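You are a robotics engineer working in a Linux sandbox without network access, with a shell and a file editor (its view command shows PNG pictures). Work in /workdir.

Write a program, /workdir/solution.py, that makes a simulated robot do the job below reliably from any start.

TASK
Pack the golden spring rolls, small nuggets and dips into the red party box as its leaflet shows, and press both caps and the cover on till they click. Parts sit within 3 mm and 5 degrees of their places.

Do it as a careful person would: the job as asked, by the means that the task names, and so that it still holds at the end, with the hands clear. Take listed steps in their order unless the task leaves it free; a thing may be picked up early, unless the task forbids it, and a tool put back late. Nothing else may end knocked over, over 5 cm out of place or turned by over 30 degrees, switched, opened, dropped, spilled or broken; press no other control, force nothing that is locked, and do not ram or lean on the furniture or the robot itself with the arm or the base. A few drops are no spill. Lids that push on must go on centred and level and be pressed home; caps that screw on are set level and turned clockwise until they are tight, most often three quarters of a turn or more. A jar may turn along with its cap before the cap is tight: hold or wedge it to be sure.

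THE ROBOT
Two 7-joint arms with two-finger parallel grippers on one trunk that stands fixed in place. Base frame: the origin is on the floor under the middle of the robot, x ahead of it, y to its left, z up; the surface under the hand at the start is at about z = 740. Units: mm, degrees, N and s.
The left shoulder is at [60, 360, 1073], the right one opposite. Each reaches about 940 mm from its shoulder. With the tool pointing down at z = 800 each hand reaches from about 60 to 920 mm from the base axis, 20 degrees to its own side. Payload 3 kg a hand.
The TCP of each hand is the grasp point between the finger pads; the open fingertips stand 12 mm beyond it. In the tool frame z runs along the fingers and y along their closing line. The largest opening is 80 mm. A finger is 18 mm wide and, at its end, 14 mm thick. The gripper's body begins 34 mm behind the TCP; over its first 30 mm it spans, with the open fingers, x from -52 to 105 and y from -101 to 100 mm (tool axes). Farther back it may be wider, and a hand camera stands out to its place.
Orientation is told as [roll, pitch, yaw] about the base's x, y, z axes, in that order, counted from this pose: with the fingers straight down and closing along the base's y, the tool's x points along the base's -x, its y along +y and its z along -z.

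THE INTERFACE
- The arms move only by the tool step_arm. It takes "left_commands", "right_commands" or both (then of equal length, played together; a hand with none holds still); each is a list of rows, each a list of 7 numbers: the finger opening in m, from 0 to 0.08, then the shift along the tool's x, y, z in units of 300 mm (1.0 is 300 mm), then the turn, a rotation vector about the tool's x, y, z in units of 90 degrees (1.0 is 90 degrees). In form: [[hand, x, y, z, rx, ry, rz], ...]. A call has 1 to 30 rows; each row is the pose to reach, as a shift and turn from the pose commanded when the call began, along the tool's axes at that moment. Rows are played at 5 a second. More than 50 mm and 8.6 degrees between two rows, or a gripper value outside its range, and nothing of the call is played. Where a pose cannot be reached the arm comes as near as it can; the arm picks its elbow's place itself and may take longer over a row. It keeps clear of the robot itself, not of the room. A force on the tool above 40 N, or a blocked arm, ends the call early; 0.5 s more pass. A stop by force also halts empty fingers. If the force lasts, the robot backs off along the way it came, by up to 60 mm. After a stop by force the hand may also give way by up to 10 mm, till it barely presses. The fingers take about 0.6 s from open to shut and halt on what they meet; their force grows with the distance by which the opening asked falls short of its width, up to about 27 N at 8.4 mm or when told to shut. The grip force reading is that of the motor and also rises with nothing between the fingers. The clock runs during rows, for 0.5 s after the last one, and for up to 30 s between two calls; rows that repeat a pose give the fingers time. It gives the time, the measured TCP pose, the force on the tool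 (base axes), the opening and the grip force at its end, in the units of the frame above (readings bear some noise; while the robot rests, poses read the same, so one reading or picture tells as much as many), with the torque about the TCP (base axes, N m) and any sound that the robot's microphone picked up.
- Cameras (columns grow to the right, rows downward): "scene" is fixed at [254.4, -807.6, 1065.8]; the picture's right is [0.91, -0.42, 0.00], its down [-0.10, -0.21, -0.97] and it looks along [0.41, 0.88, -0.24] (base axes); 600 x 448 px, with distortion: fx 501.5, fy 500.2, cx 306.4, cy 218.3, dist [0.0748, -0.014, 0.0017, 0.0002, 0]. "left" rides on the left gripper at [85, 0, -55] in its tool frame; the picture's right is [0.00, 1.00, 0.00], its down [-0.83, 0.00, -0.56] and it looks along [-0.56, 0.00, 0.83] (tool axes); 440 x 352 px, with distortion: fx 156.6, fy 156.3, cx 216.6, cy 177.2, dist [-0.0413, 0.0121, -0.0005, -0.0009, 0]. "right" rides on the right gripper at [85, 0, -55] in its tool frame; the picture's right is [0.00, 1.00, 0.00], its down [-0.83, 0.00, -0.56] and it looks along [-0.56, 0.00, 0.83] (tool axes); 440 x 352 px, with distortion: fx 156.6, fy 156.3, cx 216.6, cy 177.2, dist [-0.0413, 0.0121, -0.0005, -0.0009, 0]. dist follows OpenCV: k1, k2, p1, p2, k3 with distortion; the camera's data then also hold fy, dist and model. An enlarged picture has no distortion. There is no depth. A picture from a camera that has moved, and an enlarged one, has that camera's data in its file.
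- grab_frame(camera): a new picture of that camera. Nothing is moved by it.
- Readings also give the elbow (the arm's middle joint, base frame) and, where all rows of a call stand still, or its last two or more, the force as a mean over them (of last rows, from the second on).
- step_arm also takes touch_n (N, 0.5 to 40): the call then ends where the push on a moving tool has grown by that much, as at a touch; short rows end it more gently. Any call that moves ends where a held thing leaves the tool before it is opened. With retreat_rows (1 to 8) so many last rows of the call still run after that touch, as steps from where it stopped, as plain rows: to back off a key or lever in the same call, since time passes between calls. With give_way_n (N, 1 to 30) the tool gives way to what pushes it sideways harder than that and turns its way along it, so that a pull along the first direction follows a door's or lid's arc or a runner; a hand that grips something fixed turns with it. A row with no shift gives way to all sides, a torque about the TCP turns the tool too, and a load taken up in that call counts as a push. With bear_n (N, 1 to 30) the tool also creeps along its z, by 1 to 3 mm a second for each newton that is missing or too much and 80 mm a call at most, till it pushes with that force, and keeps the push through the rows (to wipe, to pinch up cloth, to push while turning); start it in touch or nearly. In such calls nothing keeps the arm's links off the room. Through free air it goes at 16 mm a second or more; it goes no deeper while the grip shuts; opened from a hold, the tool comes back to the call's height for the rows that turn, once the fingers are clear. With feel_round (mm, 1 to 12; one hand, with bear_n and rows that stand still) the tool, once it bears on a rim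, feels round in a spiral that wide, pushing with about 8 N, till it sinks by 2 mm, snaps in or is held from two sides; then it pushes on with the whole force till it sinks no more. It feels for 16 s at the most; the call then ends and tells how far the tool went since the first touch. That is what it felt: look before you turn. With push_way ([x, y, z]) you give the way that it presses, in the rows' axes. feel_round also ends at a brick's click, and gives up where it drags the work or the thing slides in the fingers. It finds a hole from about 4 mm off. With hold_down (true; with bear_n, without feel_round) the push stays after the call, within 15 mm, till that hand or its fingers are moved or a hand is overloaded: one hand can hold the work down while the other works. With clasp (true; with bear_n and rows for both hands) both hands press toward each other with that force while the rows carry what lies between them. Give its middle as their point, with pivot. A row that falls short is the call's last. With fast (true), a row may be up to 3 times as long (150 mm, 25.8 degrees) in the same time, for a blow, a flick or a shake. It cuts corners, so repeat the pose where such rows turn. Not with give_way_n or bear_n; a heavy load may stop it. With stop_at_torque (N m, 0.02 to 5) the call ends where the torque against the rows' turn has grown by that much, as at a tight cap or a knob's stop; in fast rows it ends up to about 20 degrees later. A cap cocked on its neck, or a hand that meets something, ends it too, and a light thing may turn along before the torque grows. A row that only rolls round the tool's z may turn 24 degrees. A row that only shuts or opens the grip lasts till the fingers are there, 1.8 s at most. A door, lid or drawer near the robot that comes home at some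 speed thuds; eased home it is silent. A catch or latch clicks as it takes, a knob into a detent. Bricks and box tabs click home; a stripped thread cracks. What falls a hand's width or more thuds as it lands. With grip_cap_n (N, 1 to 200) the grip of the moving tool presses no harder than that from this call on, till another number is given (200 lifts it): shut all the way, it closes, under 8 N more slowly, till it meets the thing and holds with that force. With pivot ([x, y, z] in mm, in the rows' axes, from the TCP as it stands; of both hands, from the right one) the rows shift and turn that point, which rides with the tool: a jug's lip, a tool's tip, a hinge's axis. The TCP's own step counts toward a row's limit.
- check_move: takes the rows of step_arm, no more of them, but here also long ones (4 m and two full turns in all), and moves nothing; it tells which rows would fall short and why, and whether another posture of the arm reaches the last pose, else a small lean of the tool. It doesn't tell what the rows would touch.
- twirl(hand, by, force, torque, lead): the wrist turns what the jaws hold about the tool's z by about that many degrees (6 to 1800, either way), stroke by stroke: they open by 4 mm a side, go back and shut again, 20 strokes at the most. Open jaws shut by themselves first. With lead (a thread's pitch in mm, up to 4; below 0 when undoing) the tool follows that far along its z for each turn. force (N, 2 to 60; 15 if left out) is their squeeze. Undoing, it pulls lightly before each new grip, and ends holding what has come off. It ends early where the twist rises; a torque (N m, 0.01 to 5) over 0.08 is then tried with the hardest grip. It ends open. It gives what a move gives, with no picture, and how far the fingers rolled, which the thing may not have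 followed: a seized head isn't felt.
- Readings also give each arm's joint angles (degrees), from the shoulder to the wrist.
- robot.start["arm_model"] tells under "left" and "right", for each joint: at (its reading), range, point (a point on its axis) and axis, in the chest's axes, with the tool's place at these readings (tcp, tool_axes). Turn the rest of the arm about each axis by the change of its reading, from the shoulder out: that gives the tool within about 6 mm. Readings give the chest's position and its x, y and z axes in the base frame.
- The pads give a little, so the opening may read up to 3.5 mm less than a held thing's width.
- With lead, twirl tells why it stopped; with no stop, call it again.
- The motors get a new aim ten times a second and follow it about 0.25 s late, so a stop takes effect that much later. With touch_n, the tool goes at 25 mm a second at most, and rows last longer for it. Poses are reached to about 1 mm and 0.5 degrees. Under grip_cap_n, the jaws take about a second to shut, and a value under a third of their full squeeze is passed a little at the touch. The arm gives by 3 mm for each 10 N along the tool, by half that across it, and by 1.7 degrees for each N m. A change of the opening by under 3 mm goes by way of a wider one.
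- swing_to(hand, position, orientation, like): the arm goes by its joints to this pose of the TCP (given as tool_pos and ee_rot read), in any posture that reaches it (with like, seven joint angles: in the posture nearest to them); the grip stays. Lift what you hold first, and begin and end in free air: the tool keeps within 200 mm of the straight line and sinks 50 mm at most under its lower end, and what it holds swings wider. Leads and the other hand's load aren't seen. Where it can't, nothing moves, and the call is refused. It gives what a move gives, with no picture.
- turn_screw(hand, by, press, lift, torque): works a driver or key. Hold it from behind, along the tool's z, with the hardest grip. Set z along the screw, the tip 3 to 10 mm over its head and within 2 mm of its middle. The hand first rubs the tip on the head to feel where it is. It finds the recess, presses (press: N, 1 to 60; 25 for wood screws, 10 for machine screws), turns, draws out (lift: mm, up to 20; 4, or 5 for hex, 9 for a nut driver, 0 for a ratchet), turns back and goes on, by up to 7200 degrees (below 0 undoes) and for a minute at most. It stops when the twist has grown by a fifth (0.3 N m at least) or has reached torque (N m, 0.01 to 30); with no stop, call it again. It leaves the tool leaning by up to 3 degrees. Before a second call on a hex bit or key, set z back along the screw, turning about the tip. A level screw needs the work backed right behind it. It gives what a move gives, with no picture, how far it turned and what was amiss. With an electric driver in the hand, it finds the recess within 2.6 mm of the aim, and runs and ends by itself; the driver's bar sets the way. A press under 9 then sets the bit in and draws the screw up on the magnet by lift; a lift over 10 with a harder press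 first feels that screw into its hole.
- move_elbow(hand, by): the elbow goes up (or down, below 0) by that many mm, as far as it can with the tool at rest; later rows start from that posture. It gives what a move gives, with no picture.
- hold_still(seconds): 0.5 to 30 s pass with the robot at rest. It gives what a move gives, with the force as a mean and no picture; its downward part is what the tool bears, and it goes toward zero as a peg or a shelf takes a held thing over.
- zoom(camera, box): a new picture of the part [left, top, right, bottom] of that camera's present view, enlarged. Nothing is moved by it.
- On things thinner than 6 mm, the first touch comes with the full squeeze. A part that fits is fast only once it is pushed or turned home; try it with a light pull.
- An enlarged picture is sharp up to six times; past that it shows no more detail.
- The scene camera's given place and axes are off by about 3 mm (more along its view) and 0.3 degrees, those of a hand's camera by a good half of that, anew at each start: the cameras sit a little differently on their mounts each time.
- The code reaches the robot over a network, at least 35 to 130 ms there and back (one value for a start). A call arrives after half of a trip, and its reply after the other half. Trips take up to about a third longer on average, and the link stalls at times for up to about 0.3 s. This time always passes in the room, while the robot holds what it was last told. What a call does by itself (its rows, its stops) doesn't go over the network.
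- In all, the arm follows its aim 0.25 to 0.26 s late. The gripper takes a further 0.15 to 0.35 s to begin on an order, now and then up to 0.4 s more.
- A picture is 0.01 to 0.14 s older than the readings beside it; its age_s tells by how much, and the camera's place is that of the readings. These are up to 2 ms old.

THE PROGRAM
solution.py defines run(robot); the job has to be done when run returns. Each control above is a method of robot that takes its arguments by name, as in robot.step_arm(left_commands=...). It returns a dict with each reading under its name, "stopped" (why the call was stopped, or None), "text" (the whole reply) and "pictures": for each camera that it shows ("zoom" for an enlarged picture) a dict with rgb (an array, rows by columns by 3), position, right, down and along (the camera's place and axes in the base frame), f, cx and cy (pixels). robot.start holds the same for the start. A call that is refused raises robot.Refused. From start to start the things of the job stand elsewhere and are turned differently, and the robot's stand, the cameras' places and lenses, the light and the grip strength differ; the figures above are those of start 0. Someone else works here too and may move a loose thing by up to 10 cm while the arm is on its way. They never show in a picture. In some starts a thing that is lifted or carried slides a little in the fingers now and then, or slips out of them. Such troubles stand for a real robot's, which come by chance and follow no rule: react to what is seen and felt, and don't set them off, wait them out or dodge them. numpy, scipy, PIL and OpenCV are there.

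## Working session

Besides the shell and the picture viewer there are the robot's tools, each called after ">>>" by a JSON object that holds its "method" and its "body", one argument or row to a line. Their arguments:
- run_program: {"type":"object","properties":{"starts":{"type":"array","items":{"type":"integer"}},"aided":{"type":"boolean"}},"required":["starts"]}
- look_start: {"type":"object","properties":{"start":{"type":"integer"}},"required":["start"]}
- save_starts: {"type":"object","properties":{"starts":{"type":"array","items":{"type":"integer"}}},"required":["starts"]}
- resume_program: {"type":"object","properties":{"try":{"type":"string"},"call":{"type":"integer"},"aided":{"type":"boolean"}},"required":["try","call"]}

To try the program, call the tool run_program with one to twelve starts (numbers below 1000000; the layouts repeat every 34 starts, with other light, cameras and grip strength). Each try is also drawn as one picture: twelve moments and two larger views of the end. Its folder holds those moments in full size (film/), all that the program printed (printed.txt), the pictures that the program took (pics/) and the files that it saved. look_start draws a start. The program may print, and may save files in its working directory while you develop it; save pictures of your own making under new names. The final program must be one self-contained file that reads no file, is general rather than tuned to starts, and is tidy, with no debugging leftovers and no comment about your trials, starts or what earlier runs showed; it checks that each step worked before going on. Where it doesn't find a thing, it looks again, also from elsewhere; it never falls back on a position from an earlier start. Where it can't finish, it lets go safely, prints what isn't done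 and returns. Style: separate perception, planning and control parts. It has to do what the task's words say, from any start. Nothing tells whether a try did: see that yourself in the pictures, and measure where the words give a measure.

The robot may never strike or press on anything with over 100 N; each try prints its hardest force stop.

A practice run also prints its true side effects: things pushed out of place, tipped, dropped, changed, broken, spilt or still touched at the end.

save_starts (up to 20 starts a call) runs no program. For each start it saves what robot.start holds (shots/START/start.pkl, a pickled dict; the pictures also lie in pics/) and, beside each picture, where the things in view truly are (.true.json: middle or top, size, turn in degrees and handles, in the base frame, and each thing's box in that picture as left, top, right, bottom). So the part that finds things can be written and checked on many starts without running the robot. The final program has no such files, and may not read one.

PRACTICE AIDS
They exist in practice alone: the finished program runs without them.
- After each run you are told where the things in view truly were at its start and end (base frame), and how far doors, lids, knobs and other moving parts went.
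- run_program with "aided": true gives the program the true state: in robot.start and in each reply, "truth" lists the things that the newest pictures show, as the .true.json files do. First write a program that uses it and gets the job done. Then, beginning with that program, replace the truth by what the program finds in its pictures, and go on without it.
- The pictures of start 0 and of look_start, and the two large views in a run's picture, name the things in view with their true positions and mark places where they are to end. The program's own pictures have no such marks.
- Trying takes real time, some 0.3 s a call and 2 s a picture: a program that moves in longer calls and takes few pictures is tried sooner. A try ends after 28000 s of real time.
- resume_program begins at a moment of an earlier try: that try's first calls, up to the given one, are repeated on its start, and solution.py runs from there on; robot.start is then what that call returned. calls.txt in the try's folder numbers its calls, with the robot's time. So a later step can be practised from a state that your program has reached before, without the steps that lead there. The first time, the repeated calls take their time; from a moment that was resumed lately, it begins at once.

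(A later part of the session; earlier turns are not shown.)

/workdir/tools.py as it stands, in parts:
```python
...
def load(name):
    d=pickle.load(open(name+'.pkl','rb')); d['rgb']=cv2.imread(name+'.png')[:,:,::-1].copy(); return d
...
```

>>> {"method": "run_program", "body": {
  "starts": [34,35,36,37,38,39,40,41],
  "aided": true
}}

```text
start 34: the program ran to its end; ended at 566 s after 293 calls; force stops 0; side effects: none; picture: runs/031_start34/film.png
truly, at the start (base frame, mm): party box middle [557.0, 101.0, 766.0], turned -81.0 degrees; gold divider middle [552.0, 340.0, 768.0], turned -102.0 degrees; gold divider middle [546.0, 310.0, 768.0], turned -102.0 degrees; roll rack middle [751.0, 271.0, 749.0], turned 3.0 degrees; golden spring roll middle [503.0, -166.0, 755.0], turned 13.0 degrees; golden spring roll middle [515.0, -213.0, 755.0], turned 8.0 degrees; golden spring roll middle [520.0, -261.0, 755.0], turned 12.0 degrees; golden spring roll middle [532.0, -307.0, 755.0], turned 7.0 degrees; small nugget middle [601.0, -157.0, 754.0], turned 18.0 degrees; small nugget middle [612.0, -220.0, 754.0], turned 0.0 degrees; small nugget middle [624.0, -283.0, 754.0], turned 14.0 degrees; small nugget middle [668.0, -145.0, 754.0], turned 4.0 degrees; small nugget middle [679.0, -208.0, 754.0], turned 22.0 degrees; small nugget middle [691.0, -271.0, 754.0], turned 7.0 degrees; chili dip cup middle [725.0, 114.0, 756.0], turned -82.0 degrees; mustard dip cup middle [739.0, -35.0, 756.0], turned -117.0 degrees
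truly, at the end (base frame, mm): party box middle [554.0, 112.0, 766.0], turned -82.0 degrees; gold divider middle [565.0, 31.0, 766.0], turned -82.0 degrees; gold divider middle [540.0, 214.0, 746.0], turned -83.0 degrees; roll rack middle [751.0, 271.0, 749.0], turned 3.0 degrees; golden spring roll middle [503.0, -166.0, 755.0], turned 13.0 degrees; golden spring roll middle [515.0, -213.0, 755.0], turned 8.0 degrees; golden spring roll middle [520.0, -261.0, 755.0], turned 12.0 degrees; golden spring roll middle [532.0, -307.0, 755.0], turned 7.0 degrees; small nugget middle [601.0, -157.0, 754.0], turned 18.0 degrees; small nugget middle [612.0, -220.0, 754.0], turned 0.0 degrees; small nugget middle [624.0, -283.0, 754.0], turned 14.0 degrees; small nugget middle [668.0, -145.0, 754.0], turned 4.0 degrees; small nugget middle [679.0, -208.0, 754.0], turned 22.0 degrees; small nugget middle [691.0, -271.0, 754.0], turned 7.0 degrees; chili dip cup middle [725.0, 114.0, 756.0], turned -82.0 degrees; mustard dip cup middle [739.0, -35.0, 756.0], turned -117.0 degrees
packed 82
a divider could not be set in its place

start 35: the program ran to its end; ended at 498 s after 243 calls; force stops 0; side effects: none; picture: runs/031_start35/film.png
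truly, at the start (base frame, mm): party box middle [608.0, 131.0, 766.0], turned -89.0 degrees; gold divider middle [618.0, 343.0, 768.0], turned -90.0 degrees; gold divider middle [618.0, 313.0, 768.0], turned -90.0 degrees; roll rack middle [775.0, 178.0, 749.0], turned -1.0 degrees; golden spring roll middle [577.0, -112.0, 755.0], turned 2.0 degrees; golden spring roll middle [580.0, -160.0, 755.0], turned -3.0 degrees; golden spring roll middle [576.0, -208.0, 755.0], turned 1.0 degrees; golden spring roll middle [578.0, -256.0, 755.0], turned -4.0 degrees; small nugget middle [675.0, -122.0, 754.0], turned 7.0 degrees; small nugget middle [674.0, -186.0, 754.0], turned -11.0 degrees; small nugget middle [673.0, -250.0, 754.0], turned 3.0 degrees; small nugget middle [743.0, -123.0, 754.0], turned -7.0 degrees; small nugget middle [742.0, -187.0, 754.0], turned 11.0 degrees; small nugget middle [741.0, -251.0, 754.0], turned -4.0 degrees; chili dip cup middle [764.0, 44.0, 756.0], turned -89.0 degrees; mustard dip cup middle [755.0, -29.0, 756.0], turned -90.0 degrees
truly, at the end (base frame, mm): party box middle [606.0, 129.0, 766.0], turned -89.0 degrees; gold divider middle [604.0, 253.0, 746.0], turned -88.0 degrees; gold divider middle [607.0, 47.0, 766.0], turned -89.0 degrees; roll rack middle [775.0, 178.0, 749.0], turned -1.0 degrees; golden spring roll middle [577.0, -112.0, 755.0], turned 2.0 degrees; golden spring roll middle [580.0, -160.0, 755.0], turned -3.0 degrees; golden spring roll middle [576.0, -208.0, 755.0], turned 1.0 degrees; golden spring roll middle [578.0, -256.0, 755.0], turned -4.0 degrees; small nugget middle [675.0, -122.0, 754.0], turned 7.0 degrees; small nugget middle [674.0, -186.0, 754.0], turned -11.0 degrees; small nugget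 middle [673.0, -250.0, 754.0], turned 3.0 degrees; small nugget middle [743.0, -123.0, 754.0], turned -7.0 degrees; small nugget middle [742.0, -187.0, 754.0], turned 11.0 degrees; small nugget middle [741.0, -251.0, 754.0], turned -4.0 degrees; chili dip cup middle [764.0, 44.0, 756.0], turned -89.0 degrees; mustard dip cup middle [755.0, -29.0, 756.0], turned -90.0 degrees
packed 82
no divider was found

start 36: the program ran to its end; ended at 773 s after 368 calls; force stops 0; side effects: none; picture: runs/031_start36/film.png
truly, at the start (base frame, mm): party box middle [562.0, 119.0, 766.0], turned -88.0 degrees; gold divider middle [577.0, 342.0, 768.0], turned -99.0 degrees; gold divider middle [572.0, 312.0, 768.0], turned -99.0 degrees; roll rack middle [770.0, 204.0, 749.0], turned -1.0 degrees; golden spring roll middle [585.0, -141.0, 755.0], turned 10.0 degrees; golden spring roll middle [594.0, -189.0, 755.0], turned 5.0 degrees; golden spring roll middle [597.0, -237.0, 755.0], turned 9.0 degrees; golden spring roll middle [606.0, -284.0, 755.0], turned 4.0 degrees; small nugget middle [683.0, -137.0, 754.0], turned 15.0 degrees; small nugget middle [691.0, -200.0, 754.0], turned -3.0 degrees; small nugget middle [699.0, -264.0, 754.0], turned 11.0 degrees; small nugget middle [750.0, -128.0, 754.0], turned 1.0 degrees; small nugget middle [759.0, -191.0, 754.0], turned 19.0 degrees; small nugget middle [767.0, -255.0, 754.0], turned 4.0 degrees; chili dip cup middle [706.0, 57.0, 756.0], turned -111.0 degrees; mustard dip cup middle [804.0, 17.0, 756.0], turned -100.0 degrees
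truly, at the end (base frame, mm): party box middle [561.0, 118.0, 766.0], turned -88.0 degrees; gold divider middle [545.0, 281.0, 761.0], turned -88.0 degrees; gold divider middle [564.0, 36.0, 766.0], turned -88.0 degrees; roll rack middle [770.0, 204.0, 749.0], turned -1.0 degrees; golden spring roll middle [585.0, -141.0, 755.0], turned 10.0 degrees; golden spring roll middle [594.0, -189.0, 755.0], turned 5.0 degrees; golden spring roll middle [597.0, -237.0, 755.0], turned 9.0 degrees; golden spring roll middle [606.0, -284.0, 755.0], turned 4.0 degrees; small nugget middle [683.0, -137.0, 754.0], turned 15.0 degrees; small nugget middle [691.0, -200.0, 754.0], turned -3.0 degrees; small nugget middle [699.0, -264.0, 754.0], turned 11.0 degrees; small nugget middle [750.0, -128.0, 754.0], turned 1.0 degrees; small nugget middle [759.0, -191.0, 754.0], turned 19.0 degrees; small nugget middle [767.0, -255.0, 754.0], turned 4.0 degrees; chili dip cup middle [706.0, 57.0, 756.0], turned -111.0 degrees; mustard dip cup middle [804.0, 17.0, 756.0], turned -100.0 degrees
packed 82
no divider was found

start 37: the program ran to its end; ended at 203 s after 106 calls; force stops 1, the hardest at 40 N; side effects: mini basket was pushed out of place; mini handle was pushed out of place; picture: runs/031_start37/film.png
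truly, at the start (base frame, mm): party box middle [579.0, 99.0, 766.0], turned -90.0 degrees; gold divider middle [558.0, 333.0, 768.0], turned -94.0 degrees; gold divider middle [556.0, 303.0, 768.0], turned -94.0 degrees; roll rack middle [761.0, 190.0, 749.0], turned 0.0 degrees; golden spring roll middle [551.0, -123.0, 755.0], turned -1.0 degrees; golden spring roll middle [551.0, -171.0, 755.0], turned -6.0 degrees; golden spring roll middle [544.0, -218.0, 755.0], turned -2.0 degrees; golden spring roll middle [544.0, -266.0, 755.0], turned -7.0 degrees; small nugget middle [648.0, -138.0, 754.0], turned 4.0 degrees; small nugget middle [644.0, -201.0, 754.0], turned -14.0 degrees; small nugget middle [639.0, -265.0, 754.0], turned 0.0 degrees; small nugget middle [716.0, -143.0, 754.0], turned -10.0 degrees; small nugget middle [711.0, -206.0, 754.0], turned 8.0 degrees; small nugget middle [707.0, -270.0, 754.0], turned -7.0 degrees; chili dip cup middle [736.0, 61.0, 756.0], turned -97.0 degrees; mustard dip cup middle [752.0, -32.0, 756.0], turned -76.0 degrees
truly, at the end (base frame, mm): party box middle [579.0, 99.0, 766.0], turned -90.0 degrees; gold divider middle [558.0, 333.0, 768.0], turned -94.0 degrees; gold divider middle [560.0, 273.0, 751.0], turned -91.0 degrees; roll rack middle [761.0, 190.0, 749.0], turned 0.0 degrees; golden spring roll middle [577.0, -288.0, 755.0], turned 2.0 degrees; golden spring roll middle [580.0, -338.0, 755.0], turned -1.0 degrees; golden spring roll middle [576.0, -385.0, 755.0], turned 1.0 degrees; golden spring roll middle [579.0, -432.0, 755.0], turned -4.0 degrees; small nugget middle [674.0, -297.0, 754.0], turned 9.0 degrees; small nugget middle [674.0, -359.0, 754.0], turned -10.0 degrees; small nugget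 middle [674.0, -423.0, 754.0], turned 4.0 degrees; small nugget middle [742.0, -296.0, 754.0], turned -5.0 degrees; small nugget middle [743.0, -360.0, 754.0], turned 13.0 degrees; small nugget middle [743.0, -422.0, 754.0], turned -2.0 degrees; chili dip cup middle [736.0, 61.0, 756.0], turned -97.0 degrees; mustard dip cup middle [752.0, -32.0, 756.0], turned -76.0 degrees
the box was lost from sight

start 38: the program ran to its end; ended at 503 s after 268 calls; force stops 0; side effects: none; picture: runs/031_start38/film.png
truly, at the start (base frame, mm): party box middle [618.0, 98.0, 766.0], turned -89.0 degrees; gold divider middle [710.0, 341.0, 768.0], turned -91.0 degrees; gold divider middle [709.0, 311.0, 768.0], turned -91.0 degrees; roll rack middle [780.0, 190.0, 749.0], turned 0.0 degrees; golden spring roll middle [567.0, -122.0, 755.0], turned 3.0 degrees; golden spring roll middle [571.0, -170.0, 755.0], turned -2.0 degrees; golden spring roll middle [568.0, -218.0, 755.0], turned 2.0 degrees; golden spring roll middle [571.0, -266.0, 755.0], turned -3.0 degrees; small nugget middle [665.0, -130.0, 754.0], turned 8.0 degrees; small nugget middle [666.0, -194.0, 754.0], turned -10.0 degrees; small nugget middle [666.0, -258.0, 754.0], turned 4.0 degrees; small nugget middle [733.0, -130.0, 754.0], turned -6.0 degrees; small nugget middle [734.0, -194.0, 754.0], turned 12.0 degrees; small nugget middle [734.0, -258.0, 754.0], turned -3.0 degrees; chili dip cup middle [801.0, 58.0, 756.0], turned -75.0 degrees; mustard dip cup middle [766.0, -32.0, 756.0], turned -92.0 degrees
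truly, at the end (base frame, mm): party box middle [617.0, 104.0, 766.0], turned -90.0 degrees; gold divider middle [634.0, 216.0, 772.0], turned 2.0 degrees; gold divider middle [618.0, 22.0, 766.0], turned -90.0 degrees; roll rack middle [780.0, 190.0, 749.0], turned 0.0 degrees; golden spring roll middle [567.0, -122.0, 755.0], turned 3.0 degrees; golden spring roll middle [571.0, -170.0, 755.0], turned -2.0 degrees; golden spring roll middle [568.0, -218.0, 755.0], turned 2.0 degrees; golden spring roll middle [571.0, -266.0, 755.0], turned -3.0 degrees; small nugget middle [665.0, -130.0, 754.0], turned 8.0 degrees; small nugget middle [666.0, -194.0, 754.0], turned -10.0 degrees; small nugget middle [666.0, -258.0, 754.0], turned 4.0 degrees; small nugget middle [733.0, -130.0, 754.0], turned -6.0 degrees; small nugget middle [734.0, -194.0, 754.0], turned 12.0 degrees; small nugget middle [734.0, -258.0, 754.0], turned -3.0 degrees; chili dip cup middle [801.0, 58.0, 756.0], turned -75.0 degrees; mustard dip cup middle [766.0, -32.0, 756.0], turned -92.0 degrees
packed 82
a divider could not be set in its place

start 39: the program ran to its end; ended at 573 s after 297 calls; force stops 0; side effects: none; picture: runs/031_start39/film.png
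truly, at the start (base frame, mm): party box middle [574.0, 125.0, 766.0], turned -94.0 degrees; gold divider middle [692.0, 342.0, 768.0], turned -91.0 degrees; gold divider middle [692.0, 312.0, 768.0], turned -91.0 degrees; roll rack middle [764.0, 203.0, 749.0], turned 0.0 degrees; golden spring roll middle [508.0, -103.0, 755.0], turned -2.0 degrees; golden spring roll middle [507.0, -151.0, 755.0], turned -7.0 degrees; golden spring roll middle [500.0, -198.0, 755.0], turned -3.0 degrees; golden spring roll middle [499.0, -247.0, 755.0], turned -8.0 degrees; small nugget middle [605.0, -119.0, 754.0], turned 3.0 degrees; small nugget middle [599.0, -183.0, 754.0], turned -15.0 degrees; small nugget middle [594.0, -247.0, 754.0], turned -1.0 degrees; small nugget middle [672.0, -125.0, 754.0], turned -11.0 degrees; small nugget middle [667.0, -188.0, 754.0], turned 7.0 degrees; small nugget middle [662.0, -252.0, 754.0], turned -8.0 degrees; chili dip cup middle [743.0, 71.0, 756.0], turned -90.0 degrees; mustard dip cup middle [777.0, -91.0, 756.0], turned -121.0 degrees
truly, at the end (base frame, mm): party box middle [572.0, 125.0, 766.0], turned -95.0 degrees; gold divider middle [672.0, 298.0, 755.0], turned -91.0 degrees; gold divider middle [565.0, 43.0, 766.0], turned -95.0 degrees; roll rack middle [764.0, 201.0, 749.0], turned 1.0 degrees; golden spring roll middle [508.0, -103.0, 755.0], turned -2.0 degrees; golden spring roll middle [507.0, -151.0, 755.0], turned -7.0 degrees; golden spring roll middle [500.0, -198.0, 755.0], turned -3.0 degrees; golden spring roll middle [499.0, -247.0, 755.0], turned -8.0 degrees; small nugget middle [605.0, -119.0, 754.0], turned 3.0 degrees; small nugget middle [599.0, -183.0, 754.0], turned -15.0 degrees; small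 nugget middle [594.0, -247.0, 754.0], turned -1.0 degrees; small nugget middle [672.0, -125.0, 754.0], turned -11.0 degrees; small nugget middle [667.0, -188.0, 754.0], turned 7.0 degrees; small nugget middle [662.0, -252.0, 754.0], turned -8.0 degrees; chili dip cup middle [743.0, 71.0, 756.0], turned -90.0 degrees; mustard dip cup middle [777.0, -91.0, 756.0], turned -121.0 degrees
packed 82
a divider could not be set in its place

start 40: the program ran to its end; ended at 471 s after 226 calls; force stops 0; side effects: none; picture: runs/031_start40/film.png
truly, at the start (base frame, mm): party box middle [579.0, 115.0, 766.0], turned -92.0 degrees; gold divider middle [654.0, 345.0, 768.0], turned -95.0 degrees; gold divider middle [651.0, 315.0, 768.0], turned -95.0 degrees; roll rack middle [761.0, 183.0, 749.0], turned -4.0 degrees; golden spring roll middle [493.0, -113.0, 755.0], turned -12.0 degrees; golden spring roll middle [484.0, -160.0, 755.0], turned -17.0 degrees; golden spring roll middle [469.0, -206.0, 755.0], turned -13.0 degrees; golden spring roll middle [459.0, -253.0, 755.0], turned -18.0 degrees; small nugget middle [586.0, -145.0, 754.0], turned -7.0 degrees; small nugget middle [570.0, -207.0, 754.0], turned -25.0 degrees; small nugget middle [553.0, -269.0, 754.0], turned -11.0 degrees; small nugget middle [652.0, -163.0, 754.0], turned -21.0 degrees; small nugget middle [635.0, -224.0, 754.0], turned -3.0 degrees; small nugget middle [619.0, -286.0, 754.0], turned -18.0 degrees; chili dip cup middle [759.0, 56.0, 756.0], turned -79.0 degrees; mustard dip cup middle [766.0, -31.0, 756.0], turned -93.0 degrees
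truly, at the end (base frame, mm): party box middle [579.0, 115.0, 766.0], turned -92.0 degrees; gold divider middle [626.0, 289.0, 745.0], turned -95.0 degrees; gold divider middle [575.0, 33.0, 766.0], turned -92.0 degrees; roll rack middle [761.0, 183.0, 749.0], turned -4.0 degrees; golden spring roll middle [493.0, -113.0, 755.0], turned -12.0 degrees; golden spring roll middle [484.0, -160.0, 755.0], turned -17.0 degrees; golden spring roll middle [469.0, -206.0, 755.0], turned -13.0 degrees; golden spring roll middle [459.0, -253.0, 755.0], turned -18.0 degrees; small nugget middle [586.0, -145.0, 754.0], turned -7.0 degrees; small nugget middle [570.0, -207.0, 754.0], turned -25.0 degrees; small nugget middle [553.0, -269.0, 754.0], turned -11.0 degrees; small nugget middle [652.0, -163.0, 754.0], turned -21.0 degrees; small nugget middle [635.0, -224.0, 754.0], turned -3.0 degrees; small nugget middle [619.0, -286.0, 754.0], turned -18.0 degrees; chili dip cup middle [759.0, 56.0, 756.0], turned -79.0 degrees; mustard dip cup middle [766.0, -31.0, 756.0], turned -93.0 degrees
packed 82
no divider was found

start 41: the program ran to its end; ended at 422 s after 190 calls; force stops 0; side effects: none; picture: runs/031_start41/film.png
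truly, at the start (base frame, mm): party box middle [568.0, 115.0, 766.0], turned -74.0 degrees; gold divider middle [618.0, 343.0, 768.0], turned -90.0 degrees; gold divider middle [618.0, 313.0, 768.0], turned -90.0 degrees; roll rack middle [770.0, 185.0, 749.0], turned -2.0 degrees; golden spring roll middle [597.0, -132.0, 755.0], turned 7.0 degrees; golden spring roll middle [603.0, -180.0, 755.0], turned 2.0 degrees; golden spring roll middle [603.0, -228.0, 755.0], turned 6.0 degrees; golden spring roll middle [609.0, -276.0, 755.0], turned 1.0 degrees; small nugget middle [695.0, -134.0, 754.0], turned 12.0 degrees; small nugget middle [699.0, -198.0, 754.0], turned -6.0 degrees; small nugget middle [703.0, -262.0, 754.0], turned 8.0 degrees; small nugget middle [763.0, -129.0, 754.0], turned -2.0 degrees; small nugget middle [767.0, -193.0, 754.0], turned 16.0 degrees; small nugget middle [771.0, -257.0, 754.0], turned 1.0 degrees; chili dip cup middle [750.0, 53.0, 756.0], turned -79.0 degrees; mustard dip cup middle [742.0, -35.0, 756.0], turned -91.0 degrees
truly, at the end (base frame, mm): party box middle [567.0, 114.0, 766.0], turned -74.0 degrees; gold divider middle [588.0, 35.0, 766.0], turned -74.0 degrees; gold divider middle [559.0, 145.0, 766.0], turned -75.0 degrees; roll rack middle [770.0, 185.0, 749.0], turned -2.0 degrees; golden spring roll middle [597.0, -132.0, 755.0], turned 7.0 degrees; golden spring roll middle [603.0, -180.0, 755.0], turned 2.0 degrees; golden spring roll middle [603.0, -228.0, 755.0], turned 6.0 degrees; golden spring roll middle [609.0, -276.0, 755.0], turned 1.0 degrees; small nugget middle [695.0, -134.0, 754.0], turned 12.0 degrees; small nugget middle [699.0, -198.0, 754.0], turned -6.0 degrees; small nugget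 middle [703.0, -262.0, 754.0], turned 8.0 degrees; small nugget middle [763.0, -129.0, 754.0], turned -2.0 degrees; small nugget middle [767.0, -193.0, 754.0], turned 16.0 degrees; small nugget middle [771.0, -257.0, 754.0], turned 1.0 degrees; chili dip cup middle [750.0, 53.0, 756.0], turned -79.0 degrees; mustard dip cup middle [742.0, -35.0, 756.0], turned -91.0 degrees
packed 82
packed -32
```

```bash
cd /workdir && sed -n '/TEST DROP/,$p' runs/031_start37/log.txt | sed 's/  */ /g' | cut -c1-210 | head -70
```

```text
[60 112] TEST DROP row 1 of 12
[60 112] LOST 0.1 [564.7 195.9 859.5 -2.7]
[60 112] PUT FAILED False [564.7 195.9 859.5 -2.7]
[62 114] around divider [[552.2, 258.4], [570.2, 276.4], [559.7, 315.4]]
[68 122] fallen [559.3 273.2 768.7 0.6] [ -1.2 -61.3 79. ] 0.62 [2.1 1.5 0.8 1.4 1.1 1.7] False
[68 122] fallen [558.8 333.4 767.2 -5.3] [ 0.1 -99.7 8.3] 0.73 [2. 1.3 0.9 1.2 0.9 1.6] True
[68 122] fallen [559.3 273.2 768.7 0.6] [ -1.2 -61.3 79. ] 0.62 [2.1 1.5 0.9 1.4 1.1 1.7] False
[68 122] fallen [558.8 333.4 767.2 -5.3] [ 0.1 -99.6 8.7] 0.74 [2.1 1.3 0.8 1.2 0.9 1.6] True
[68 122] fallen [559.3 273.2 768.6 0.6] [ -1.3 -61.3 79. ] 0.62 [2.1 1.5 0.9 1.4 1.1 1.7] False
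[68 122] truth [([558.0, 333.0, 768.0], -94.0, 0), ([560.0, 272.0, 750.0], -90.0, 65)]
[70 132] close divider v026 0.49 [545.7 251.1 747.4 0.1] 0.70 1 T[ 14.3 20.9 -19.4 -0.1] t65
[70 132] plan ('left', array([545.7, 251.1, 788.4, 0.1]), array([578.8, 17.2, 785. , 0. ]))
[72 135] over z 746.7 2.22
[72 135] over v027 [543. 251.1 746. 0.1] 0.57 T[ 17. 20.9 -18. -0.1] t65 alone 0.40 [ 0. 0.3 0. -0.2]
[74 137] around divider [[545.2, 258.1], [569.2, 283.6], [558.7, 331.6]]
[80 146] fallen [560.3 276.5 752.1 0.3] [ -0.9 -66.6 74.6] 0.48 [1.5 1.2 1.2 2. 1.4 1.5] False
[80 146] fallen [559.4 335.4 767.3 179.7] [ -0.1 100. -1.8] 0.80 [1.6 1.2 0.5 1.1 0.6 1.4] True
[80 146] fallen [560.3 276.5 752.1 0.3] [ -0.9 -66.6 74.6] 0.48 [1.5 1.2 1.2 2. 1.4 1.5] False
[80 146] fallen [559.4 335.6 767.3 178.2] [ -0.1 100. -2.9] 0.83 [1.5 1.2 0.6 1.1 0.6 1.4] True
[80 146] fallen [560.3 276.5 752.1 0.3] [ -0.9 -66.6 74.6] 0.48 [1.5 1.2 1.2 2. 1.4 1.5] False
[80 146] truth [([558.0, 333.0, 768.0], -94.0, 0), ([560.0, 272.0, 750.0], -90.0, 65)]
[82 154] close divider v032 0.48 [544.6 251.3 747.4 0.1] 0.69 1 T[ 15.4 20.6 -19.4 -0.1] t65
[82 154] plan ('left', array([544.6, 251.3, 788.4, 0.1]), array([578.8, 17.2, 785. , 0. ]))
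[84 157] over z 742.8 1.99
[84 157] over v033 [542. 251.1 746. 0.2] 0.68 T[ 18.1 20.9 -18. -0.2] t65 alone 0.69 [ 0. -0.1 0. -0. ]
[86 164] descend [-0.1 -0.1 -0.3 0.2 0.2 -0. ] [ 0.2 0.4 -0.1]
[87 166] gap 3.1 [ 0.2 -0.3 0.1]
[90 172] ! ['stopped in row 10 (left hand): the force on the tool passed its limit at 40 N (the readings are from after the stop); the commanded pose is now the measured one']
[92 174] follow box v034 [17.4 -3.9 0. -0.1] 0.31 [1.3 0.9 0.5] T[110.7 52.2 145. -3.9] t25
[94 178] follow box v035 [0.1 6.6 0. 0.1] 0.10 [5.7 1.2 1.1] T[ 66.3 111.5 140. 33.9] t27
[96 183] follow box v036 [12. 6.8 0. 3.5] 0.12 [2.3 1.4 1.1] T[110.7 -59.5 137. -48.5] t29
[101 195] ! ['stopped in row 19 (left hand): TOUCH now']
[101 195] descend [-0.3 -0.2 -4.6 0.3 0. 0.1] [-0.8 0.6 -0.4]
[102 197] let go 14.1 [0.8 0. 0.5]
```

View /workdir/runs/031_start37/film.png

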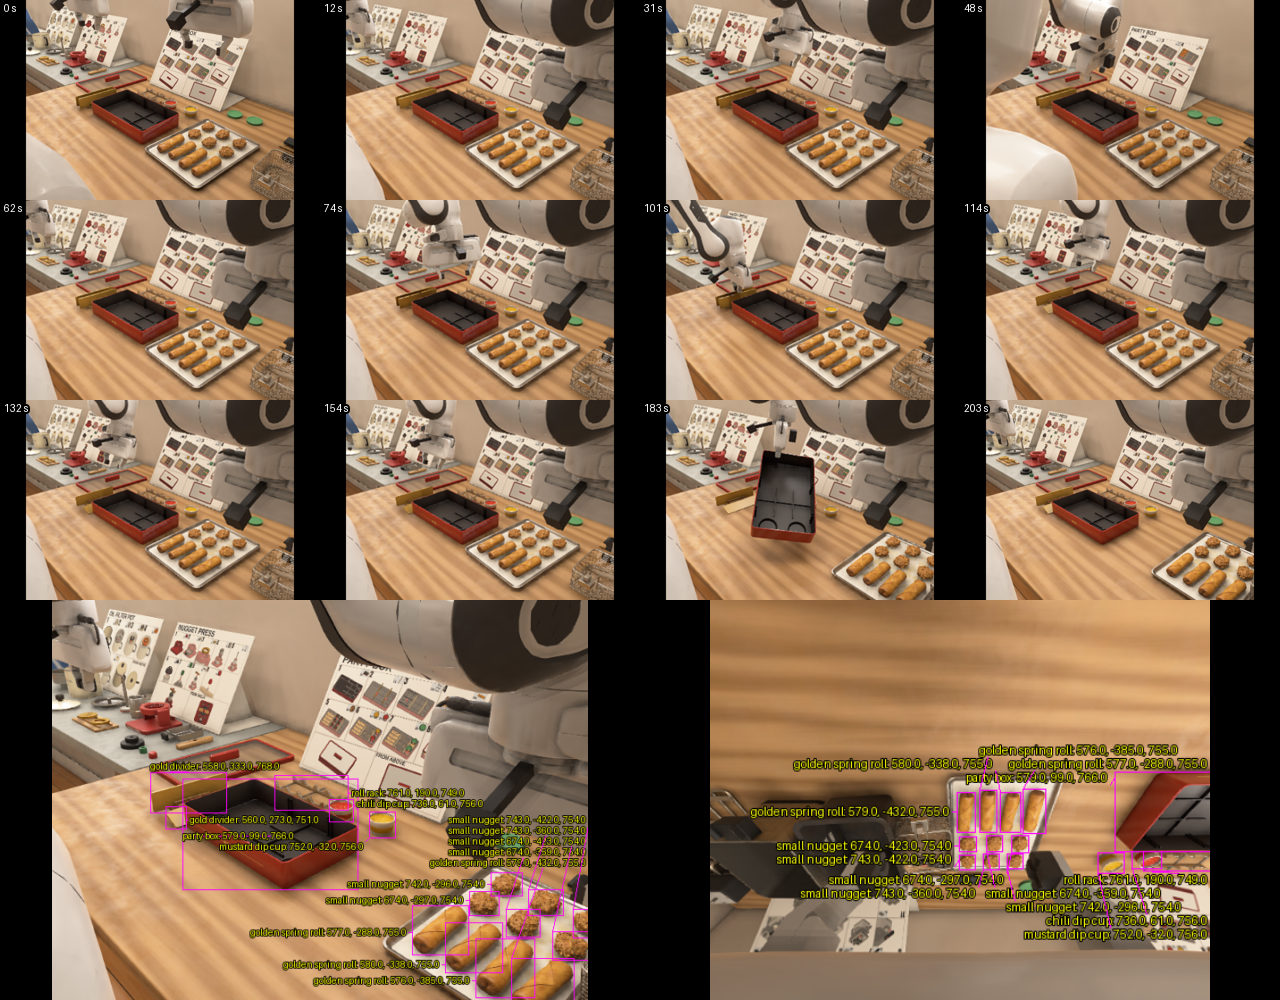

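```bash
cd /workdir && for s in 34 35 36 38 39 40; do echo "#### $s"; sed -n '/== divider (-32/,$p' runs/031_start$s/log.txt | sed -n '/TEST DROP/,$p' | grep -E "TEST|fallen|truth|RESCUE|handed|gap|CAUGHT|FAILED|40 N|reach|SURVEY|close" | awk '/  fallen /{ c++; if(c>2) next} !/  fallen /{c=0} {print}' | sed 's/  */ /g' | cut -c1-130 | head -17; done
```

```text
#### 34
[137 263] TEST DROP row 2 of 9
[137 263] PUT FAILED False [550.9 167.7 860.4 4.6]
[145 274] fallen [542.1 204.1 746.3 7.6] [-0.1 5.1 99.9] 0.93 [1.3 0.4 1.1 3.7 1.4 0.5] False
[145 274] fallen [568.6 -0.4 738.4 9.5] [ 1.4 24.7 96.9] 0.61 [1.7 1.5 1.6 1.7 1.8 1.8] False
[145 274] truth [([568.0, 20.0, 766.0], -81.0, 180), ([542.0, 204.0, 746.0], -82.0, 90)]
[145 274] RESCUE left fallen divider [480.7 195.4 756.3 7.6]
[152 293] PICK FAILED [ 0.1 1.1 -21.3 0. -0.3 -0.1] [ 0.2 -0.2 0.2]
[162 307] fallen [541.9 205.6 746.9 7.3] [-0.1 6. 99.8] 0.93 [1.3 0.4 1. 3.9 1.4 0.5] False
[162 307] fallen [541.9 205.6 746.9 7.3] [-0.1 6. 99.8] 0.93 [1.3 0.4 1. 3.9 1.4 0.5] False
[162 307] truth [([567.0, 22.0, 766.0], -82.0, 180), ([541.0, 205.0, 746.0], -83.0, 90)]
[162 307] RESCUE left fallen divider [ 603.5 212.8 756.8 -172.7]
[170 328] PICK FAILED [ -0.8 -1.4 -19.6 0.1 0.3 0.2] [ 0.1 -0.1 -0.4]
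[181 345] fallen [542. 205.9 746.4 7.3] [-0.4 6.9 99.8] 0.93 [1.3 0.4 1.1 4. 1.4 0.5] False
[181 345] fallen [542. 205.9 746.4 7.3] [-0.4 6.9 99.8] 0.93 [1.3 0.4 1.1 4. 1.4 0.5] False
[181 345] truth [([567.0, 22.0, 766.0], -82.0, 180), ([541.0, 206.0, 746.0], -83.0, 90)]
[181 345] RESCUE left fallen divider [490.5 198.6 756.6 7.3]
[185 358] PICK FAILED [ 0.2 1.3 -19.9 -0.1 0.3 0.1] [-0.7 -0.4 -0.4]
#### 35
[128 247] TEST DROP row 2 of 9
[128 247] PUT FAILED False [607.6 198.3 859.9 1. ]
[136 258] fallen [605.6 30.5 736.1 1.5] [ 0.5 30.5 95.2] 0.62 [2. 1.5 1.6 1.5 1.7 1.9] False
[136 258] fallen [604.7 256.2 746.5 0.5] [ 0.4 2.9 100. ] 0.96 [1.2 0.6 0.9 3.3 1.4 0.5] False
[136 258] truth [([604.0, 255.0, 746.0], -90.0, 90), ([608.0, 49.0, 766.0], -89.0, 0)]
[136 258] RESCUE left fallen divider [ 666.6 256.4 756.7 -179.5]
[149 293] gap 49.0 [0.5 0.8 5.8]
[150 296] PICK FAILED [ 0.5 -1.8 -1.1 -0.5 -0.3 -0.2] [-0.8 0.5 0.3]
[161 314] fallen [605.5 252.7 752.2 1.8] [-0.2 41.9 90.8] 0.61 [2. 1. 1.3 3. 1.5 1.1] False
[161 314] fallen [605.5 252.7 752.2 1.8] [-0.2 41.8 90.8] 0.61 [2. 1. 1.3 3. 1.5 1.1] False
[161 314] truth [([604.0, 253.0, 746.0], -88.0, 90), ([607.0, 47.0, 766.0], -89.0, 0)]
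[163 321] close divider v041 0.41 [824.9 8.9 746.9 89.9] 0.49 0 T[ 37.6 217.9 -2.9 -88.9] t0
[169 334] close divider v043 0.35 [ 629.8 -212.2 747.2 5.6] 0.36 0 T[ 2.5 260.2 -3.2 -4.6] t0
[169 334] SURVEY
[187 372] close divider v051 0.42 [823.8 7. 747.7 90. ] 0.50 0 T[ 40.1 216.8 -3.7 -89. ] t0
[187 372] SURVEY
[207 417] close divider v059 0.44 [823.7 1.7 748.1 89.9] 0.50 0 T[ 45. 216.7 -4.1 -88.9] t0
#### 36
[141 272] TEST DROP row 1 of 9
[141 272] PUT FAILED False [568.1 226. 858.9 -2.5]
[149 283] fallen [544.9 279.1 756.7 4.4] [ -1.7 -91.6 40. ] 0.68 [1.4 1.5 0.6 1.3 0.6 1.8] False
[149 283] fallen [563.9 35.2 766.7 137.2] [-2.9 99.9 2.8] 0.89 [2. 1.1 1.2 1.2 1.3 1.3] True
[149 283] truth [([545.0, 281.0, 761.0], -88.0, 22), ([564.0, 36.0, 766.0], -88.0, 0)]
[151 289] close divider v040 0.57 [539.9 273. 746.1 2.4] 0.47 0 T[ 5.4 7.8 -7.1 -0.4] t22
[153 294] close divider v041 0.46 [822.3 9.4 750. 90. ] 0.51 0 T[ 26.6 258.3 -6. -88. ] t0
[161 311] SURVEY
[179 350] close divider v052 0.57 [540.6 272.9 746. 2.2] 0.48 0 T[ 4.7 7.9 -7. -0.2] t22
[181 353] close divider v053 0.56 [549.2 273.4 746.1 2.4] 0.47 0 T[-3.9 7.8 -7.1 -0.4] t22
[181 353] close divider v053 0.41 [532.9 288.6 743.7 1. ] 0.26 0 T[12. -7.8 -4.7 1. ] t22
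[183 358] close divider v054 0.44 [822.6 6.5 746.8 90.1] 0.50 0 T[ 29.8 258.5 -2.8 -88.1] t0
[187 368] SURVEY
[205 408] close divider v063 0.46 [822.9 70. 747.5 -90.1] 0.45 0 T[ 34.3 -258.9 -3.5 -87.9] t0
[211 421] close divider v065 0.41 [823.9 1.7 748.1 89.9] 0.50 0 T[ 33.9 260. -4.1 -87.9] t0
[215 428] SURVEY
[233 468] close divider v075 0.57 [538.8 273.1 748.3 2.3] 0.50 0 T[ 6.5 7.6 -9.3 -0.3] t22
#### 38
[119 208] TEST DROP row 3 of 10
[119 208] PUT FAILED False [630.5 166.1 860.4 0.7]
[127 219] fallen [634.8 211.8 771.5 12.3] [31. 0.1 95.1] 0.94 [1. 0.5 1. 3. 1.1 0.6] False
[127 219] fallen [621.1 -2.5 736.5 2.3] [ 2. 30.6 95.2] 0.63 [1.6 1.4 1.4 1.5 1.7 1.8] False
[127 219] truth [([634.0, 211.0, 773.0], 3.0, 87), ([620.0, 17.0, 766.0], -89.0, 0)]
[127 219] RESCUE left fallen divider [ 689.3 223.6 800.2 -167.7]
[132 239] PICK FAILED [ 1.7 -0.8 -2.9 -0.2 0.1 -0. ] [-1. 0.4 1.6]
[143 256] fallen [635.1 211.5 772. 11.9] [31.2 -2.3 95. ] 0.93 [1. 0.4 1. 3.6 1.1 0.5] False
[143 256] fallen [635.1 211.5 772. 11.9] [31.2 -2.3 95. ] 0.93 [1. 0.4 1. 3.6 1.1 0.5] False
[143 256] truth [([635.0, 211.0, 773.0], 3.0, 87), ([620.0, 16.0, 766.0], -89.0, 0)]
[143 256] RESCUE left fallen divider [ 680.2 221.6 797.7 -168.1]
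[148 272] PICK FAILED [ 3.8 -1.6 -8.7 0.2 -0. -0.1] [-0.3 0. -0.2]
[159 290] fallen [635.3 211.2 771.6 11.6] [31.1 -3.5 95. ] 0.95 [1. 0.4 1. 3.4 1. 0.5] False
[159 290] fallen [635.3 211.2 771.6 11.6] [31.1 -3.5 95. ] 0.95 [1. 0.4 1. 3.4 1. 0.5] False
[159 290] truth [([635.0, 211.0, 773.0], 3.0, 87), ([620.0, 16.0, 766.0], -89.0, 0)]
[159 290] RESCUE left fallen divider [574.6 198.3 761.8 11.6]
[166 307] PICK FAILED [ -4. -0.2 -13.4 -0.2 0.2 -0. ] [-0.2 -0.3 -0.2]
#### 39
[113 239] TEST DROP row 1 of 10
[113 239] PUT FAILED False [634.6 250.5 859.9 -3.1]
[121 251] fallen [672.3 299.7 752.7 -0.7] [-0.3 61.8 78.6] 0.88 [1.3 0.7 1.1 2.2 1.4 0.8] False
[121 251] fallen [672.3 299.7 752.7 -0.7] [-0.3 61.8 78.6] 0.88 [1.3 0.7 1.1 2.2 1.4 0.8] False
[121 251] truth [([672.0, 298.0, 755.0], -91.0, 52), ([565.0, 43.0, 766.0], -95.0, 0)]
[125 260] close divider v035 0.52 [679.1 314.1 741.1 -0.7] 0.89 0 T[ -6.9 -16.2 -8.1 -0.3] t52
[135 279] gap 0.0 [ 0. -0.1 -0.1]
[136 281] PICK FAILED [ 0.4 -0.5 -0.7 0.2 0.1 0.1] [ 0.1 -0.4 -0.8]
[146 295] fallen [672.4 299.6 752.6 -1. ] [-0.8 61. 79.2] 0.85 [1.1 0.8 0.9 1.6 1.1 1.1] False
[146 295] fallen [672.4 299.6 752.6 -1. ] [-0.8 61. 79.2] 0.85 [1.1 0.8 0.9 1.6 1.1 1.1] False
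[146 295] truth [([672.0, 298.0, 755.0], -91.0, 52), ([565.0, 43.0, 766.0], -95.0, 0)]
[148 302] close divider v041 0.52 [679.6 314.7 741.1 -0.7] 0.84 1 T[ -7.4 -16.7 -8.1 -0.3] t52
[158 316] fallen [672.3 299.6 753.1 -1. ] [-0.7 61.3 79. ] 0.85 [1.2 0.8 0.9 1.6 1.2 1.1] False
[158 316] fallen [672.3 299.6 753.1 -1. ] [-0.7 61.3 79. ] 0.85 [1.2 0.8 0.9 1.6 1.2 1.1] False
[158 316] truth [([672.0, 298.0, 755.0], -91.0, 52), ([565.0, 43.0, 766.0], -95.0, 0)]
[160 323] close divider v047 0.52 [679.3 314.7 741.1 -0.8] 0.89 1 T[ -7. -16.8 -8.1 -0.2] t52
[170 337] fallen [672.3 299.5 752.7 -1.2] [-0.9 61.2 79. ] 0.86 [1.1 0.9 0.9 1.6 1.2 1.1] False
#### 40
[126 254] TEST DROP row 2 of 10
[126 254] PUT FAILED False [603.4 213.5 858.4 -3.6]
[134 265] fallen [622.9 289.8 759.1 -4.4] [ -1. -49.9 86.6] 0.62 [2.2 1.6 1.5 2.8 1.2 1.5] False
[134 265] fallen [622.4 289.8 760.1 -4.3] [ -1.2 -52.2 85.3] 0.60 [2.2 1.6 1.5 2.8 1.3 1.6] False
[134 265] truth [([626.0, 289.0, 745.0], -95.0, 81), ([575.0, 33.0, 766.0], -92.0, 0)]
[136 272] close divider v035 0.48 [632.8 272.6 746.1 -4.6] 0.42 0 T[ -8.1 15.8 -23.1 -0.4] t81
[136 272] close divider v035 0.38 [626.8 305.4 745.1 -5.1] 0.48 0 T[ 0.7 -16.4 -22.1 0.1] t81
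[138 277] close divider v036 0.41 [826.9 6.9 743.6 89.9] 0.50 0 T[ 25.8 251.9 0.4 88.1] t0
[146 298] SURVEY
[164 338] close divider v047 0.50 [624.9 272.6 744.1 -4.7] 0.47 0 T[ -0.3 16.4 -21.1 -0.3] t81
[164 338] close divider v047 0.39 [628.6 305.1 743.2 -5. ] 0.47 0 T[ -1.2 -16.2 -20.2 0. ] t81
[166 341] SURVEY
[188 390] close divider v057 0.54 [452.7 416.7 746. 86.1] 0.26 0 T[-115.7 -181.5 -23. 88.9] t81
[192 397] close divider v059 0.51 [608.9 273.4 745.8 -4.7] 0.43 0 T[ 15.8 17. -22.8 -0.3] t81
[192 397] close divider v059 0.40 [626.4 304.4 746. -5. ] 0.44 0 T[ 1. -15.4 -23. 0. ] t81
[194 400] close divider v060 0.45 [623.4 269.4 743.7 -4.7] 0.44 0 T[ 1. 19.8 -20.7 -0.3] t81
[196 404] close divider v061 0.42 [824.3 10.1 748. 89.7] 0.49 0 T[ 21.5 249.5 -4. 88.3] t0
```

```bash
cd /workdir && for r in runs/0[12][0-9]_*; do if grep -q "left the tool\|LOST" $r/log.txt 2>/dev/null && ! grep -q "TEST DROP" $r/log.txt; then echo "## $r"; grep -E "^\[[0-9 ]+\] (== |  LOST|  gap)|left the" $r/log.txt | grep -B2 -E "LOST|left the" | sed 's/  */ /g' | cut -c1-140 | head -8; fi; done
```

```text
## runs/011_start36
[410 668] gap 50.2 [-0.1 0.1 0.5]
[431 700] gap 50.1 [ 0.7 0.8 -0.3]
[433 702] ! ['stopped in row 4 (right hand): the held thing left the tool; the commanded pose is now the measured one']
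## runs/011_start41
[150 282] gap 55.9 [ 0.1 -0.2 0.1]
[164 301] == roll [-92. 57. 11.5 0. ]
[176 328] ! ['stopped in row 3 (left hand): the held thing left the tool; the commanded pose is now the measured one']
## runs/013_start37
[67 123] == divider (-32, 0, 4, 90, 0.0)
[75 140] gap 3.5 [-0.1 0.6 0.1]
[76 143] ! ['stopped in row 4 (left hand): the held thing left the tool; the commanded pose is now the measured one']
[77 144] LOST 0.0 [556.8 333.5 860.3 -4.3]
## runs/014_start44
[82 149] == divider (-32, 0, 4, 90, 0.0)
[92 170] gap 3.4 [-0.2 0.2 0.2]
[97 178] ! ['stopped in row 4 (left hand): the held thing left the tool; the commanded pose is now the measured one']
[97 178] LOST 0.0 [550.5 148.3 840.3 6.3]
## runs/014_start50
[716 1298] == cover (0, 0, 44, 0, 0.0)
[729 1328] gap 13.8 [0.3 1.1 0.5]
[730 1331] ! ['stopped in row 4 (left hand): the held thing left the tool; the commanded pose is now the measured one']
[731 1332] LOST 0.1 [605. 475.9 859.1 2.9]
## runs/017_start69
[594 1097] == cap (116.9, 42.5, 30, 146, 0.0)
[607 1126] gap 55.6 [-0.2 -0.1 -0.1]
[611 1133] ! ['stopped in row 5 (right hand): the held thing left the tool; the commanded pose is now the measured one']
## runs/017_start79
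[71 132] == divider (-32, 0, 4, 90, 0.0)
[85 157] gap 3.4 [ 0. -0.1 0.5]
[88 162] ! ['stopped in row 9 (left hand): the held thing left the tool; the commanded pose is now the measured one']
[88 162] LOST 0.0 [552.6 147.1 858.6 -0.9]
## runs/028_start105
[244 472] gap 28.0 [0. 0.6 0.5]
[273 522] == roll (-91.9, -57, 11.5, 0, 34)
[288 551] ! ['stopped in row 1 (right hand): the held thing left the tool; the commanded pose is now the measured one']
## runs/028_start108
[752 1348] == cover (0, 0, 44, 0, 0.0)
[767 1380] gap 13.7 [ 0.8 -0.6 0. ]
[769 1383] ! ['stopped in row 2 (left hand): the held thing left the tool; the commanded pose is now the measured one']
[769 1383] LOST 0.0 [680. 479.4 860.8 0.6]
```

```bash
cd /workdir && for r in 014_start44 017_start79; do echo "## $r"; sed -n '/LOST/,$p' runs/$r/log.txt | sed 's/  */ /g' | cut -c1-150 | head -8; python3 - <<EOF
import pickle,glob
for f in sorted(glob.glob('runs/$r/v*.pkl')):
    d=pickle.load(open(f,'rb'))
    if d['call']>(97 if '44' in '$r' else 88):
        print(f,[(t['name'],t['centre'],t['yaw'],t['tilt']) for t in d['truth'] if 'divider' in t['name'] or 'party box'==t['name']]); break
EOF
done
```

```text
## 014_start44
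[97 178] LOST 0.0 [550.5 148.3 840.3 6.3]
[97 178] PUT FAILED False [550.5 148.3 840.3 6.3]
[99 180] box v035 [0.1 0.1 0. 0. ] 0.99 0.99 [0.8 0.5 0.4] T[-0.2 0.1 0. -0.4] t0
[100 180] CHECK v036 [0.4 0.1 0. 0.1] 1.00 1 T[-0.3 0.4 0. -0.4] t0
[100 180] == rack (-91.9, 0, 4, 90, 0.0)
[100 180] sightings rack [(0.83, 770.0, 226.0), (0.37, 545.0, -173.0), (0.3, 603.5, 535.0), (0.29, 648.5, -309.5), (0.27, 542.0, -267.5), (0.26, 693.5
[102 192] close rack v037 0.64 [770.8 222.3 739.9 85.2] 0.94 0 T[-0.3 -0.2 0.1 -0.2] t0
[102 192] plan ('left', array([770.8, 222.3, 758.9, -94.8]), array([ 544.6, 207.1, 763. , -173.6]))
runs/014_start44/v035.pkl [('party box', [555.0, 116.0, 766.0], -84.0, 0), ('gold divider', [564.0, 34.0, 766.0], -84.0, 0), ('gold divider', [551.0, 148.0, 766.0], -84.0, 0)]
## 017_start79
[88 162] LOST 0.0 [552.6 147.1 858.6 -0.9]
[88 162] PUT FAILED False [552.6 147.1 858.6 -0.9]
[90 164] box v026 [-0.3 -0.2 0. 0.1] 0.92 0.92 [0.8 0.5 0.3] T[ 0.3 -0.2 0. -0.3] t0
[91 164] CHECK v027 [ 13.7 -14. 0. 1.3] 0.47 1 T[ 7.4 4.8 5. 89.7] t89
[93 169] around divider [[574.6, 135.8], [568.6, 171.8], [562.6, 53.3], [550.6, 33.8]]
[95 174] close divider v029 0.44 [559.6 133.1 745.7 1.8] 0.49 0 T[ 1.1 19.9 3.3 87.2] t89
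[97 177] close divider v030 0.50 [569.2 174.3 745.7 3.3] 0.47 0 T[-10.4 -20.7 3.3 85.7] t89
[99 181] close divider v031 0.89 [550.4 33.6 744. -0.7] 1.00 1 T[-0.4 -0.6 0. -0.3] t0
runs/017_start79/v026.pkl [('party box', [552.0, 116.0, 766.0], -91.0, 0), ('gold divider', [560.0, 153.0, 771.0], -1.0, 89), ('gold divider', [550.0, 33.0, 766.0], -91.0, 0)]
```

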